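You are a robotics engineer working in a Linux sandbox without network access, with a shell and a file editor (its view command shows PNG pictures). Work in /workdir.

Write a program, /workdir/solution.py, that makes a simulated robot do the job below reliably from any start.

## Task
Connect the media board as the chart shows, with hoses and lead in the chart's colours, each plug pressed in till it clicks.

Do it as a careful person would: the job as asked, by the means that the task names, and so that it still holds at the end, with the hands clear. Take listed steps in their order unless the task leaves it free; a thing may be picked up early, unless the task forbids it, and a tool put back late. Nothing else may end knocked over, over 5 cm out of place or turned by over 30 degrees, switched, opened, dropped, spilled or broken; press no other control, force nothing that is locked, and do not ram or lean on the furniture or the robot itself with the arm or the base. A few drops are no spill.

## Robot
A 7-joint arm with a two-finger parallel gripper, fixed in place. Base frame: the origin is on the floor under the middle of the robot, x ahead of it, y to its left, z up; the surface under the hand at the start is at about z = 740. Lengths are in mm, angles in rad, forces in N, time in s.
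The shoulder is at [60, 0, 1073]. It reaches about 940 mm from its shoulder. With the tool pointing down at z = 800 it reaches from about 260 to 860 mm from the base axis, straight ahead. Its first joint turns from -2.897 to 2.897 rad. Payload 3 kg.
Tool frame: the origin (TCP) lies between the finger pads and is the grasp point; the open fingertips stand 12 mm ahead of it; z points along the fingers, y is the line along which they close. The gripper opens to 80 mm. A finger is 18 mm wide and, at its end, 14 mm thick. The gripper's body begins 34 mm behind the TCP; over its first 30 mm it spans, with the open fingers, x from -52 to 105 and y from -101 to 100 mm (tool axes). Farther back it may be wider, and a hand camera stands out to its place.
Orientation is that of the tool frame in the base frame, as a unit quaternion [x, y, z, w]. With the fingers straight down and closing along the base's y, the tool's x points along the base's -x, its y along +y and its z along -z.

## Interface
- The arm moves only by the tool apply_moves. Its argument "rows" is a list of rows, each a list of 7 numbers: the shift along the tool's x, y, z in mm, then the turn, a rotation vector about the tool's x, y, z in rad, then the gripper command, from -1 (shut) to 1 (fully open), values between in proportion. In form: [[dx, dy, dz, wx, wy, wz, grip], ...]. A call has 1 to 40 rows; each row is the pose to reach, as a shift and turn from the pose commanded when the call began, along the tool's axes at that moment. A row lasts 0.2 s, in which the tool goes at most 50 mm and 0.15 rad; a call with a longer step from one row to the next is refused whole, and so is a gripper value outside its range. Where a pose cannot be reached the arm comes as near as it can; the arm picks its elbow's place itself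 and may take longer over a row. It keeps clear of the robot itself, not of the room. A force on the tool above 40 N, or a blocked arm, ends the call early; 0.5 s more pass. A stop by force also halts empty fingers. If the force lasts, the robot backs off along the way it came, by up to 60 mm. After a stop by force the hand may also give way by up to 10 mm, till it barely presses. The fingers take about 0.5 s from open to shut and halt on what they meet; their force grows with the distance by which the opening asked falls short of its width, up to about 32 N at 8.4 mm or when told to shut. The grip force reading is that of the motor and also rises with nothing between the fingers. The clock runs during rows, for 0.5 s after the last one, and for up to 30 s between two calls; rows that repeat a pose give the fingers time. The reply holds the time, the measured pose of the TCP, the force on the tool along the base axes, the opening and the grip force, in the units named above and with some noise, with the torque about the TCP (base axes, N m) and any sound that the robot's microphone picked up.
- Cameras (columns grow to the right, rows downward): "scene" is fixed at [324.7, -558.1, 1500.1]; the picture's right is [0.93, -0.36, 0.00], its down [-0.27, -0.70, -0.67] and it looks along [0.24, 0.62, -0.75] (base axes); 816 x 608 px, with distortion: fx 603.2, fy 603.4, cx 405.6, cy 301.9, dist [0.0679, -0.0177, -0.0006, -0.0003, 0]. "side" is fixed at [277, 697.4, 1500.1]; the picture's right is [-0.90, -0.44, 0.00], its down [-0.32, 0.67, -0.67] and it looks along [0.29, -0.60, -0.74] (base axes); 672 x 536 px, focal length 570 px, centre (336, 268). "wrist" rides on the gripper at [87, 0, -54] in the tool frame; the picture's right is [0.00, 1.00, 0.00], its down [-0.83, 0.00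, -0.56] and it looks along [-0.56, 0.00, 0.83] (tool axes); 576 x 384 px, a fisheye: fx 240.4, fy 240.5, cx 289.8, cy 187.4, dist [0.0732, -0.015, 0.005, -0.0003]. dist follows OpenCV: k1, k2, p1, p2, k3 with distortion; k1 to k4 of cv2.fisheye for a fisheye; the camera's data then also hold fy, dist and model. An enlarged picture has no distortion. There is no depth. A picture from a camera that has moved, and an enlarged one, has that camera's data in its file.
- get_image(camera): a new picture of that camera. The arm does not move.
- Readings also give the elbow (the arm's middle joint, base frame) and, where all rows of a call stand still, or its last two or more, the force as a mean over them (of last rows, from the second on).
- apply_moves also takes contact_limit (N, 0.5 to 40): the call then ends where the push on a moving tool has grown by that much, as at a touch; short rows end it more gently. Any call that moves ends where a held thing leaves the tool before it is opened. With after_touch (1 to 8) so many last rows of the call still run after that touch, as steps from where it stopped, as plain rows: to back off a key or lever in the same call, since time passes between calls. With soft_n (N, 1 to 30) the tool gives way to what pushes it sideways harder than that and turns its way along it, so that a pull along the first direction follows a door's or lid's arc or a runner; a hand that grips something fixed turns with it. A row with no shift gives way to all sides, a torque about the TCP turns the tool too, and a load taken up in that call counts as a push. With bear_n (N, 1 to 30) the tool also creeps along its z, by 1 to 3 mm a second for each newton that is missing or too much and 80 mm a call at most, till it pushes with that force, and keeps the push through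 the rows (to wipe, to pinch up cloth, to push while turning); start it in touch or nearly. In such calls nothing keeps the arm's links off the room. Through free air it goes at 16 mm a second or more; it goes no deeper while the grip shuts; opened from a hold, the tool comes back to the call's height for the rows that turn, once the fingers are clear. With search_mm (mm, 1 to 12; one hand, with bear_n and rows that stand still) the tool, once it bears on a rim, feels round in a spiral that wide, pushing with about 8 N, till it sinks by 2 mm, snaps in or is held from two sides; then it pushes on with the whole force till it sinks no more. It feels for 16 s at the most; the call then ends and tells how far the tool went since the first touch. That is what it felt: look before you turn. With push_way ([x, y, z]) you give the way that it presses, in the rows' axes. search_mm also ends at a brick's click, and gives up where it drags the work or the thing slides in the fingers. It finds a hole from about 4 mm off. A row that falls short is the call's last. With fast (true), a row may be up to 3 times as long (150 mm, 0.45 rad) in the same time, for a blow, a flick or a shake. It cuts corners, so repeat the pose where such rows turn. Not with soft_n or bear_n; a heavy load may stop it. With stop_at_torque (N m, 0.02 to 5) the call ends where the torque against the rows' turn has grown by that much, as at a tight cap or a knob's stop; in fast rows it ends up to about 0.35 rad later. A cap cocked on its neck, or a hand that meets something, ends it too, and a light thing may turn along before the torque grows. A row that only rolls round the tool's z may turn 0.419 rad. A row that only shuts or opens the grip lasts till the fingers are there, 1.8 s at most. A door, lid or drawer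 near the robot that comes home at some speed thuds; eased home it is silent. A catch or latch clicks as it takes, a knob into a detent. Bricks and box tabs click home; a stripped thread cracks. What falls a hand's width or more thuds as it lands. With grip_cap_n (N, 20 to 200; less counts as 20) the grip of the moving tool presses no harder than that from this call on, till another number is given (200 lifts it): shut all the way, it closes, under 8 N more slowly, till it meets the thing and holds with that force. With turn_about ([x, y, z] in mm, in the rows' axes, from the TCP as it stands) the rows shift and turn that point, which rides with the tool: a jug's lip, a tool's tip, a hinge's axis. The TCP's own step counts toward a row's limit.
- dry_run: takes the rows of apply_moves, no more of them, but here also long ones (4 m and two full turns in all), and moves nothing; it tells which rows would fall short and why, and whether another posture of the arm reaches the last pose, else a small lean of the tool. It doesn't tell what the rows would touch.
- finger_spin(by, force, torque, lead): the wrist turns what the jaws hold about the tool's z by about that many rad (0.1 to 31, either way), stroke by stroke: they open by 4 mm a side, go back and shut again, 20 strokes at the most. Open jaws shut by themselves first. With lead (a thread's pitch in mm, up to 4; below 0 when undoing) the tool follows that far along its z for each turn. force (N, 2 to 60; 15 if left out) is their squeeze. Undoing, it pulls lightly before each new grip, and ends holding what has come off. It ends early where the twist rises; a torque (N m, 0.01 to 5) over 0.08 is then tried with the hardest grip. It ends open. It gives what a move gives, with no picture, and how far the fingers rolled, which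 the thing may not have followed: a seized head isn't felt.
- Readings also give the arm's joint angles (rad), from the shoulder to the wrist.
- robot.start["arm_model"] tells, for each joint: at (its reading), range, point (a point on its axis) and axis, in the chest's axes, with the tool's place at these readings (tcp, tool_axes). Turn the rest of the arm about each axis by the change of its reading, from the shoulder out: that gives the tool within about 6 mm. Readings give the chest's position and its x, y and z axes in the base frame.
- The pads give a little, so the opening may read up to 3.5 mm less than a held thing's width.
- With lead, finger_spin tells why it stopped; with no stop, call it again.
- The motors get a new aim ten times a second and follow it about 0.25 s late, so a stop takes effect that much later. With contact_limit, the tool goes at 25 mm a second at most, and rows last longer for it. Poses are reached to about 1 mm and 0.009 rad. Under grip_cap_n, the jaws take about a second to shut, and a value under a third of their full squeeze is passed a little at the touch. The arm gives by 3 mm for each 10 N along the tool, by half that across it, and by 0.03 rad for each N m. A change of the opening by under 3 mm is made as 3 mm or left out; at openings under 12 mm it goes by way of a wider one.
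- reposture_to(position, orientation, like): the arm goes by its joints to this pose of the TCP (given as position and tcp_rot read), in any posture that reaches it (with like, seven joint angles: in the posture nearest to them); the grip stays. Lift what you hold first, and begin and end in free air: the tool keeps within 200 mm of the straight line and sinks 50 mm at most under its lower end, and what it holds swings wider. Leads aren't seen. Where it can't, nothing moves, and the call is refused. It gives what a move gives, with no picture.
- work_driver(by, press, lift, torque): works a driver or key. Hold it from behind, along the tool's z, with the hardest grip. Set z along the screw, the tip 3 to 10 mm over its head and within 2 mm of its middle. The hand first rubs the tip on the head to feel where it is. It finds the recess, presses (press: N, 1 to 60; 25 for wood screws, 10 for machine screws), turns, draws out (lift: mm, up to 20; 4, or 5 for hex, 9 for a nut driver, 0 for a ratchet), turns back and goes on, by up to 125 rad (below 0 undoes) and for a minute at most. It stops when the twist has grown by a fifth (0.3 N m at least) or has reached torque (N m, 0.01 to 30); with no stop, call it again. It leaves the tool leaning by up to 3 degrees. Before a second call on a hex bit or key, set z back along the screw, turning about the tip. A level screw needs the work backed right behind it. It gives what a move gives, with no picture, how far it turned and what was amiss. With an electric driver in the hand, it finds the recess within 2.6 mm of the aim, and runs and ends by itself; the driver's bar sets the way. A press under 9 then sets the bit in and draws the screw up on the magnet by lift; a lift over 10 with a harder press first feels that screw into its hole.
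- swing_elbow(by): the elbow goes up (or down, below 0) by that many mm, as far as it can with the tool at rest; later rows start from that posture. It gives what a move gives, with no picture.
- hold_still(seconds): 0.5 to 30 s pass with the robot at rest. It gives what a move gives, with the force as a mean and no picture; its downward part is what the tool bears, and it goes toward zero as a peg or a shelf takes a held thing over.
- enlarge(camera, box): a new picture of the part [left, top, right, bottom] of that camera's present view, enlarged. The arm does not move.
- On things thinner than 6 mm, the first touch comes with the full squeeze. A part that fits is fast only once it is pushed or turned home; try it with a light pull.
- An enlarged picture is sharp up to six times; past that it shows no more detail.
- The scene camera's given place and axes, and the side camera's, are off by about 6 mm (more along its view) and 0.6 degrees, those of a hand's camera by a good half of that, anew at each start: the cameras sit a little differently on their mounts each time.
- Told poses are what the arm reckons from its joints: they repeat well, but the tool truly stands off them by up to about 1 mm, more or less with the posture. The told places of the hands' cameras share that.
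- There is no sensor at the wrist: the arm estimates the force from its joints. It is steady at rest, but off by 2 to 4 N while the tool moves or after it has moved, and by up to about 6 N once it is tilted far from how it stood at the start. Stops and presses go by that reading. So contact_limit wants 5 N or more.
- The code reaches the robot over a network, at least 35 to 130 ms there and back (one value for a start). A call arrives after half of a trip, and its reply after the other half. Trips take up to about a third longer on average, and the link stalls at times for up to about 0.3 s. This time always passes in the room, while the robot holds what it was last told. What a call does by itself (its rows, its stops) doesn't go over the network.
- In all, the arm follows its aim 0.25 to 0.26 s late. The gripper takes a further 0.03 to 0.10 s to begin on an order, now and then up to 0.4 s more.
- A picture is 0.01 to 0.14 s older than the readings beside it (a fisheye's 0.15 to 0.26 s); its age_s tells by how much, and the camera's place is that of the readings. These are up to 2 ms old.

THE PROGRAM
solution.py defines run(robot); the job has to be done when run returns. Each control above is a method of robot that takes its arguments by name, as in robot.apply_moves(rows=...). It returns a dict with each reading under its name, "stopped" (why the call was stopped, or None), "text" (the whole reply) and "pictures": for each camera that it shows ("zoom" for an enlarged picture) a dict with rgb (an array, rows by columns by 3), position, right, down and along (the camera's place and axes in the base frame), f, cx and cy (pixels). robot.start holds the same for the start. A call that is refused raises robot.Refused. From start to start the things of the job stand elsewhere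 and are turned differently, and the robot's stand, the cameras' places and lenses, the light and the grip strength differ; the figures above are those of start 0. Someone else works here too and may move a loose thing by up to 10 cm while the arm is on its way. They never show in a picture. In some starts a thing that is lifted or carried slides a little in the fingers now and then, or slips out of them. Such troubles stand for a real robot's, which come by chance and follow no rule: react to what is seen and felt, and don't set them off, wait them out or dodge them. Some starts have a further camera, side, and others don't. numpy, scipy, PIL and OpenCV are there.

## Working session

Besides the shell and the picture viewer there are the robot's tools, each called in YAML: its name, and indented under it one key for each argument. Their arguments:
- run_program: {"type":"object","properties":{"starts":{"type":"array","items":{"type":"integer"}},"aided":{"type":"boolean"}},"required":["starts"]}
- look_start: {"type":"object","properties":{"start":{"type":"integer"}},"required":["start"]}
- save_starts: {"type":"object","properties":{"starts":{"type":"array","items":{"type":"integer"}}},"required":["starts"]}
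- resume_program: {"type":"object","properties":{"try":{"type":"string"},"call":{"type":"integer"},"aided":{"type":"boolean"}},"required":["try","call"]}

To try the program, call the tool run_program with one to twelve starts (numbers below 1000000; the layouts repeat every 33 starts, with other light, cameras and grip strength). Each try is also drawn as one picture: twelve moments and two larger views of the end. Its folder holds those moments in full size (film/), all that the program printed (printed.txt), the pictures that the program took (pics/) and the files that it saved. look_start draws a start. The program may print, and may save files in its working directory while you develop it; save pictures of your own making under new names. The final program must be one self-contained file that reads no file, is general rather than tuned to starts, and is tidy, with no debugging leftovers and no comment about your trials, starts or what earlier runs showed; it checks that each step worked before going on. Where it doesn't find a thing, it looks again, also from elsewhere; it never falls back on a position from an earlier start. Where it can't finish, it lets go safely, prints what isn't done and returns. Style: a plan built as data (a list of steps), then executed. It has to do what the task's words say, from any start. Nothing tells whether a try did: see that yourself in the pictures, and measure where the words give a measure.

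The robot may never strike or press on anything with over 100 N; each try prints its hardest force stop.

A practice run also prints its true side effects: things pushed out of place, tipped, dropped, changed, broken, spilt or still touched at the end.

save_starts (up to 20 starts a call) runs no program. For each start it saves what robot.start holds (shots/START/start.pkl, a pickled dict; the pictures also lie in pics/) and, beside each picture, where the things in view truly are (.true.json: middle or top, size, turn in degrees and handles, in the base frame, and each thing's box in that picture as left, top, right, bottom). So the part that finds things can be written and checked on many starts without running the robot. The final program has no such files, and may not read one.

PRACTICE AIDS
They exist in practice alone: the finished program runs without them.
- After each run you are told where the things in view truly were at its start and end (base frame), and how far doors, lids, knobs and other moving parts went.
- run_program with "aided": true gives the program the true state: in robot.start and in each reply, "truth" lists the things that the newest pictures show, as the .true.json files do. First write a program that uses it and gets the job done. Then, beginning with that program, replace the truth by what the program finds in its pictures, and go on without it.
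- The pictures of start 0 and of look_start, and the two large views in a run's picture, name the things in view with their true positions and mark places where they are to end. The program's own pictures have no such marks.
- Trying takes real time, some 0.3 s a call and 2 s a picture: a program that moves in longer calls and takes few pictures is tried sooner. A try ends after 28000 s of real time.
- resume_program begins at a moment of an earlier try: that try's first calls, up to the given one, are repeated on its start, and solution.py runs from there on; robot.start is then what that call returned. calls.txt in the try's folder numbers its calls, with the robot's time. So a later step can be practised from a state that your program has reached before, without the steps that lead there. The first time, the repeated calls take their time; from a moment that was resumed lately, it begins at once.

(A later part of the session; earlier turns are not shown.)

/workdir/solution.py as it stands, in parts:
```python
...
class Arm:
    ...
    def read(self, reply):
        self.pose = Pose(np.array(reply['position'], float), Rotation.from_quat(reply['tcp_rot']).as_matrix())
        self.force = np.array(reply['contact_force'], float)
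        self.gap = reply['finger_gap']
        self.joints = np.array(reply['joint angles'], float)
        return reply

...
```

View /workdir/tmp/a.png

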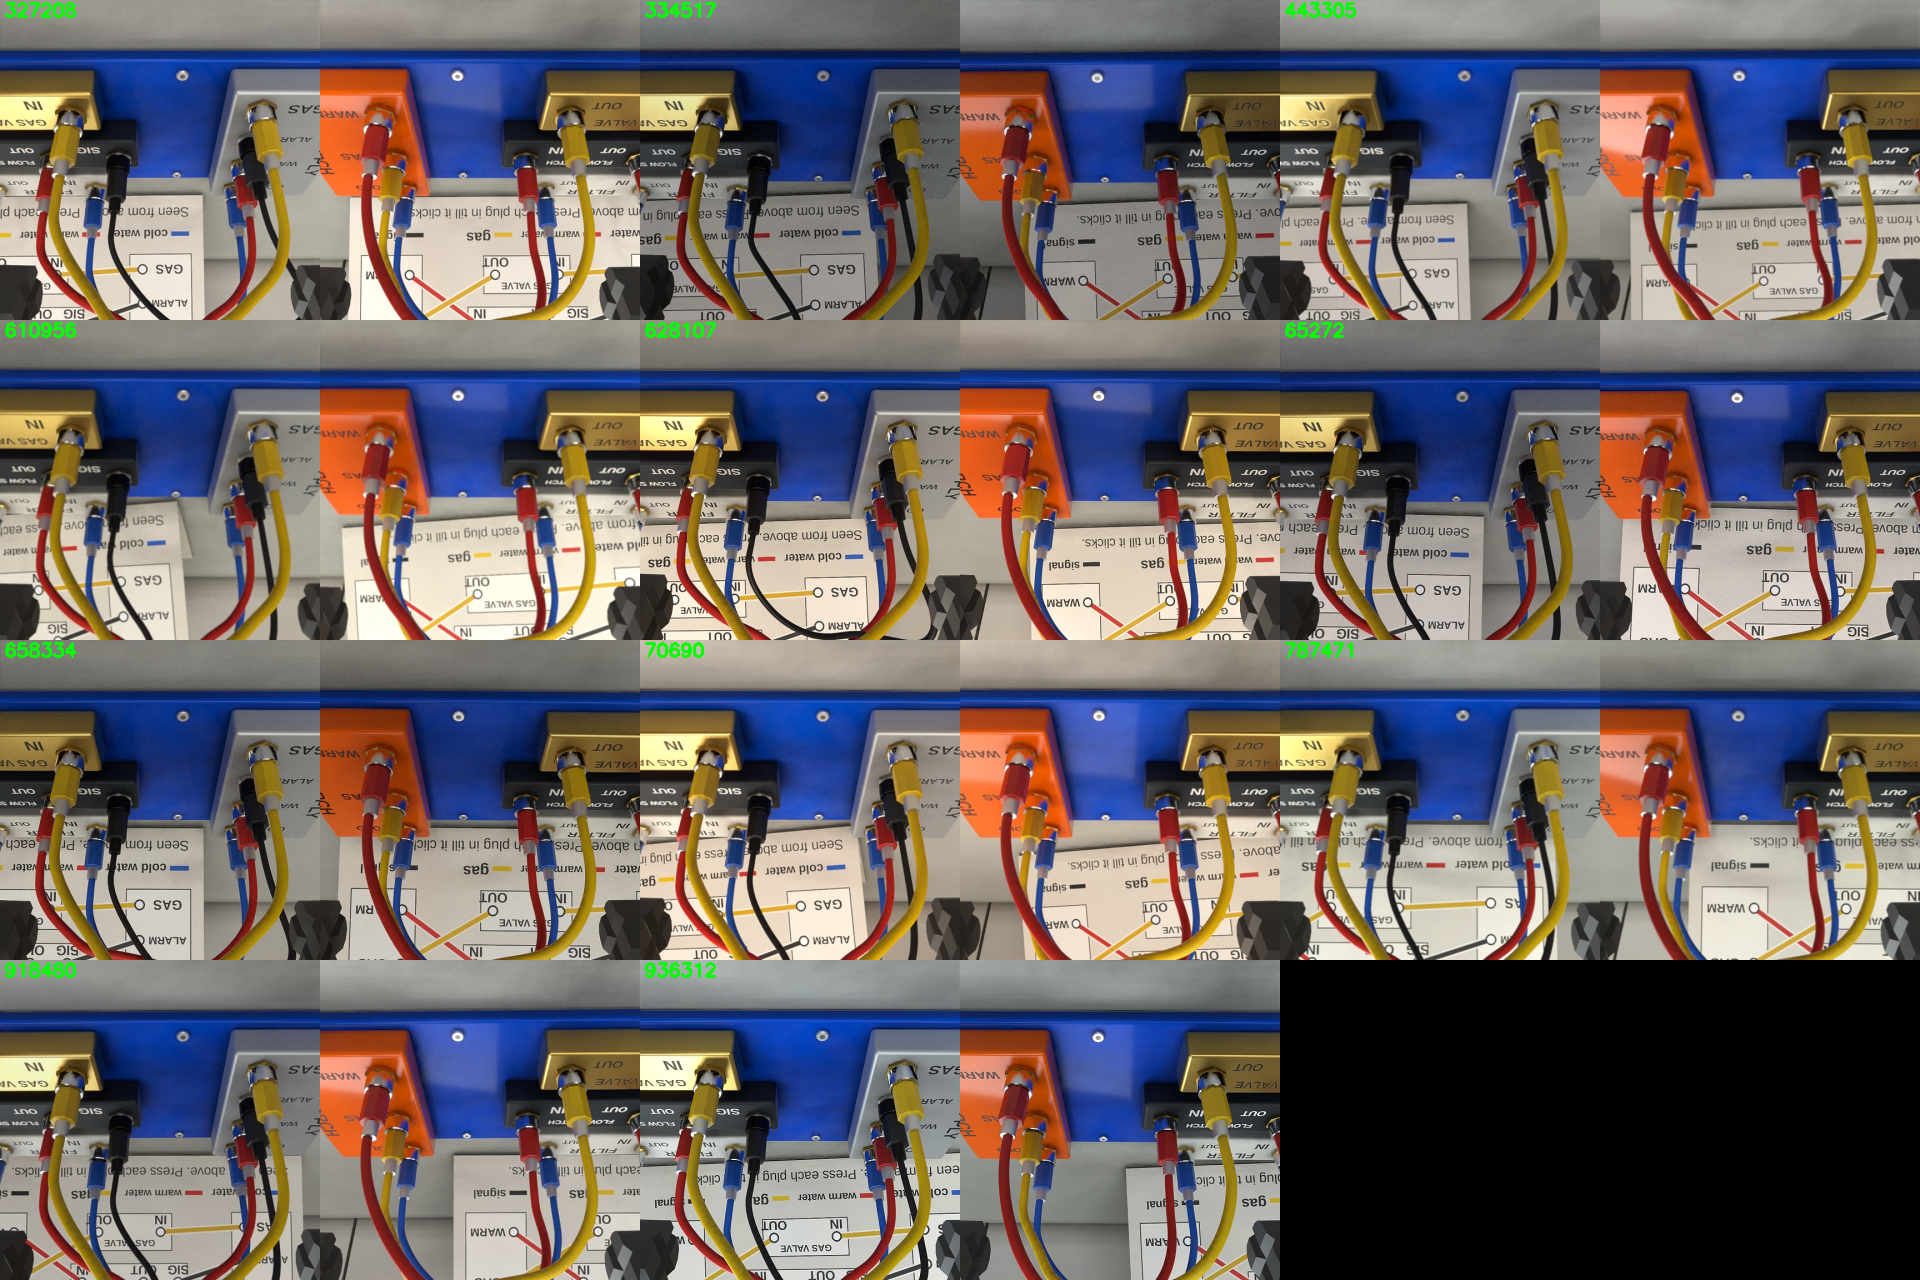

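```bash
cd /workdir && md5sum solution.py final_v9.py && python3 -c "import ast;ast.parse(open('solution.py').read());print('parses')" && wc -l solution.py && grep -nE "open\(|pickle|truth|imwrite|\.save\(|np\.load|start ?[0-9]" solution.py; sed -n 1,110p solution.py
```

```text
7afb7754aa1e4aa2977980b6f38827d8  solution.py
7afb7754aa1e4aa2977980b6f38827d8  final_v9.py
parses
1582 solution.py
"""Connects the media board as its chart shows: six hoses and a lead, each plug pressed till it clicks.

Lengths are in mm and forces in N; angles are in degrees, except joint angles and rows (rad).
"""
import itertools
import re
from contextlib import suppress
from dataclasses import dataclass, replace
from functools import partial

import cv2
import numpy as np
from scipy.optimize import least_squares
from scipy.spatial.transform import Rotation, Slerp

# The board in its own frame: the origin is on the bench under its middle, x points to the chart
# and y to the supply block.
SOCKETS = {
    'supply cold': (53, 178), 'supply warm': (12, 178), 'supply alarm': (-23, 178), 'supply gas': (-58, 178),
    'filter in': (53, 48), 'filter out': (53, -48),
    'switch sig': (0, 75), 'switch out': (0, 22), 'switch in': (0, -72),
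    'valve in': (-53, 48), 'valve out': (-53, -48),
    'torch cold': (53, -178), 'torch gas': (0, -178), 'torch warm': (-53, -178),
}
COLOURS = ('blue', 'red', 'yellow', 'black')
PLATE_TOP, BLOCK_TOP, SOCKET_TOP = 12.0, 38.0, 52.0
# Outlines, as least and greatest x and least and greatest y.
PLATE = (-80, 80, -260, 260)
BLOCKS = {
    'supply': (-73, 73, 159, 250), 'torch': (-73, 73, -250, -159),
    'filter': (34, 72, -66, 66), 'switch': (-19, 19, -90, 90), 'valve': (-72, -34, -66, 66),
}
BENCH = (-300, 90, -560, 414)
BENCH_HEIGHT = 740.0


class Trouble(Exception):
    """A step did not go as it should."""


class OutOfReach(Trouble):
    """The arm fell well short of a pose."""


# ---------------------------------------------------------------- geometry

UP = np.array([0.0, 0.0, 1.0])


def norm(v):
    return np.linalg.norm(v, axis=-1)


def unit(v):
    v = np.asarray(v, float)
    return v / (norm(v)[..., None] + 1e-12)


def turn(axis, degrees):
    """The matrix of a turn about an axis."""
    return Rotation.from_rotvec(unit(axis) * np.radians(degrees)).as_matrix()


def rotvec(matrix):
    return Rotation.from_matrix(matrix).as_rotvec()


def toward(degrees):
    """The level unit vector with this azimuth."""
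    return np.array([np.cos(np.radians(degrees)), np.sin(np.radians(degrees)), 0.0])


def azimuth(v):
    return float(np.degrees(np.arctan2(v[1], v[0])))


def grid(*axes):
    """An array of all points with these coordinates along each axis."""
    return np.stack(np.meshgrid(*axes, indexing='ij'), -1).astype(float)


@dataclass
class Pose:
    """A frame: its origin, and its axes as columns."""
    at: np.ndarray
    axes: np.ndarray

    def __matmul__(self, other):
        return Pose(self.outer(other.at), self.axes @ other.axes)

    def inverse(self):
        return Pose(-self.at @ self.axes, self.axes.T)

    def outer(self, points):
        """Takes points from this frame to the one that it is given in."""
        return np.asarray(points, float) @ self.axes.T + self.at

    def inner(self, points):
        """Takes points into this frame."""
        return (np.asarray(points, float) - self.at) @ self.axes

    def shifted(self, by):
        return Pose(self.at + by, self.axes)


def angle_between(one, other):
    return float(np.degrees(norm(rotvec(one.axes.T @ other.axes))))


def paced(way, shift, twist):
```

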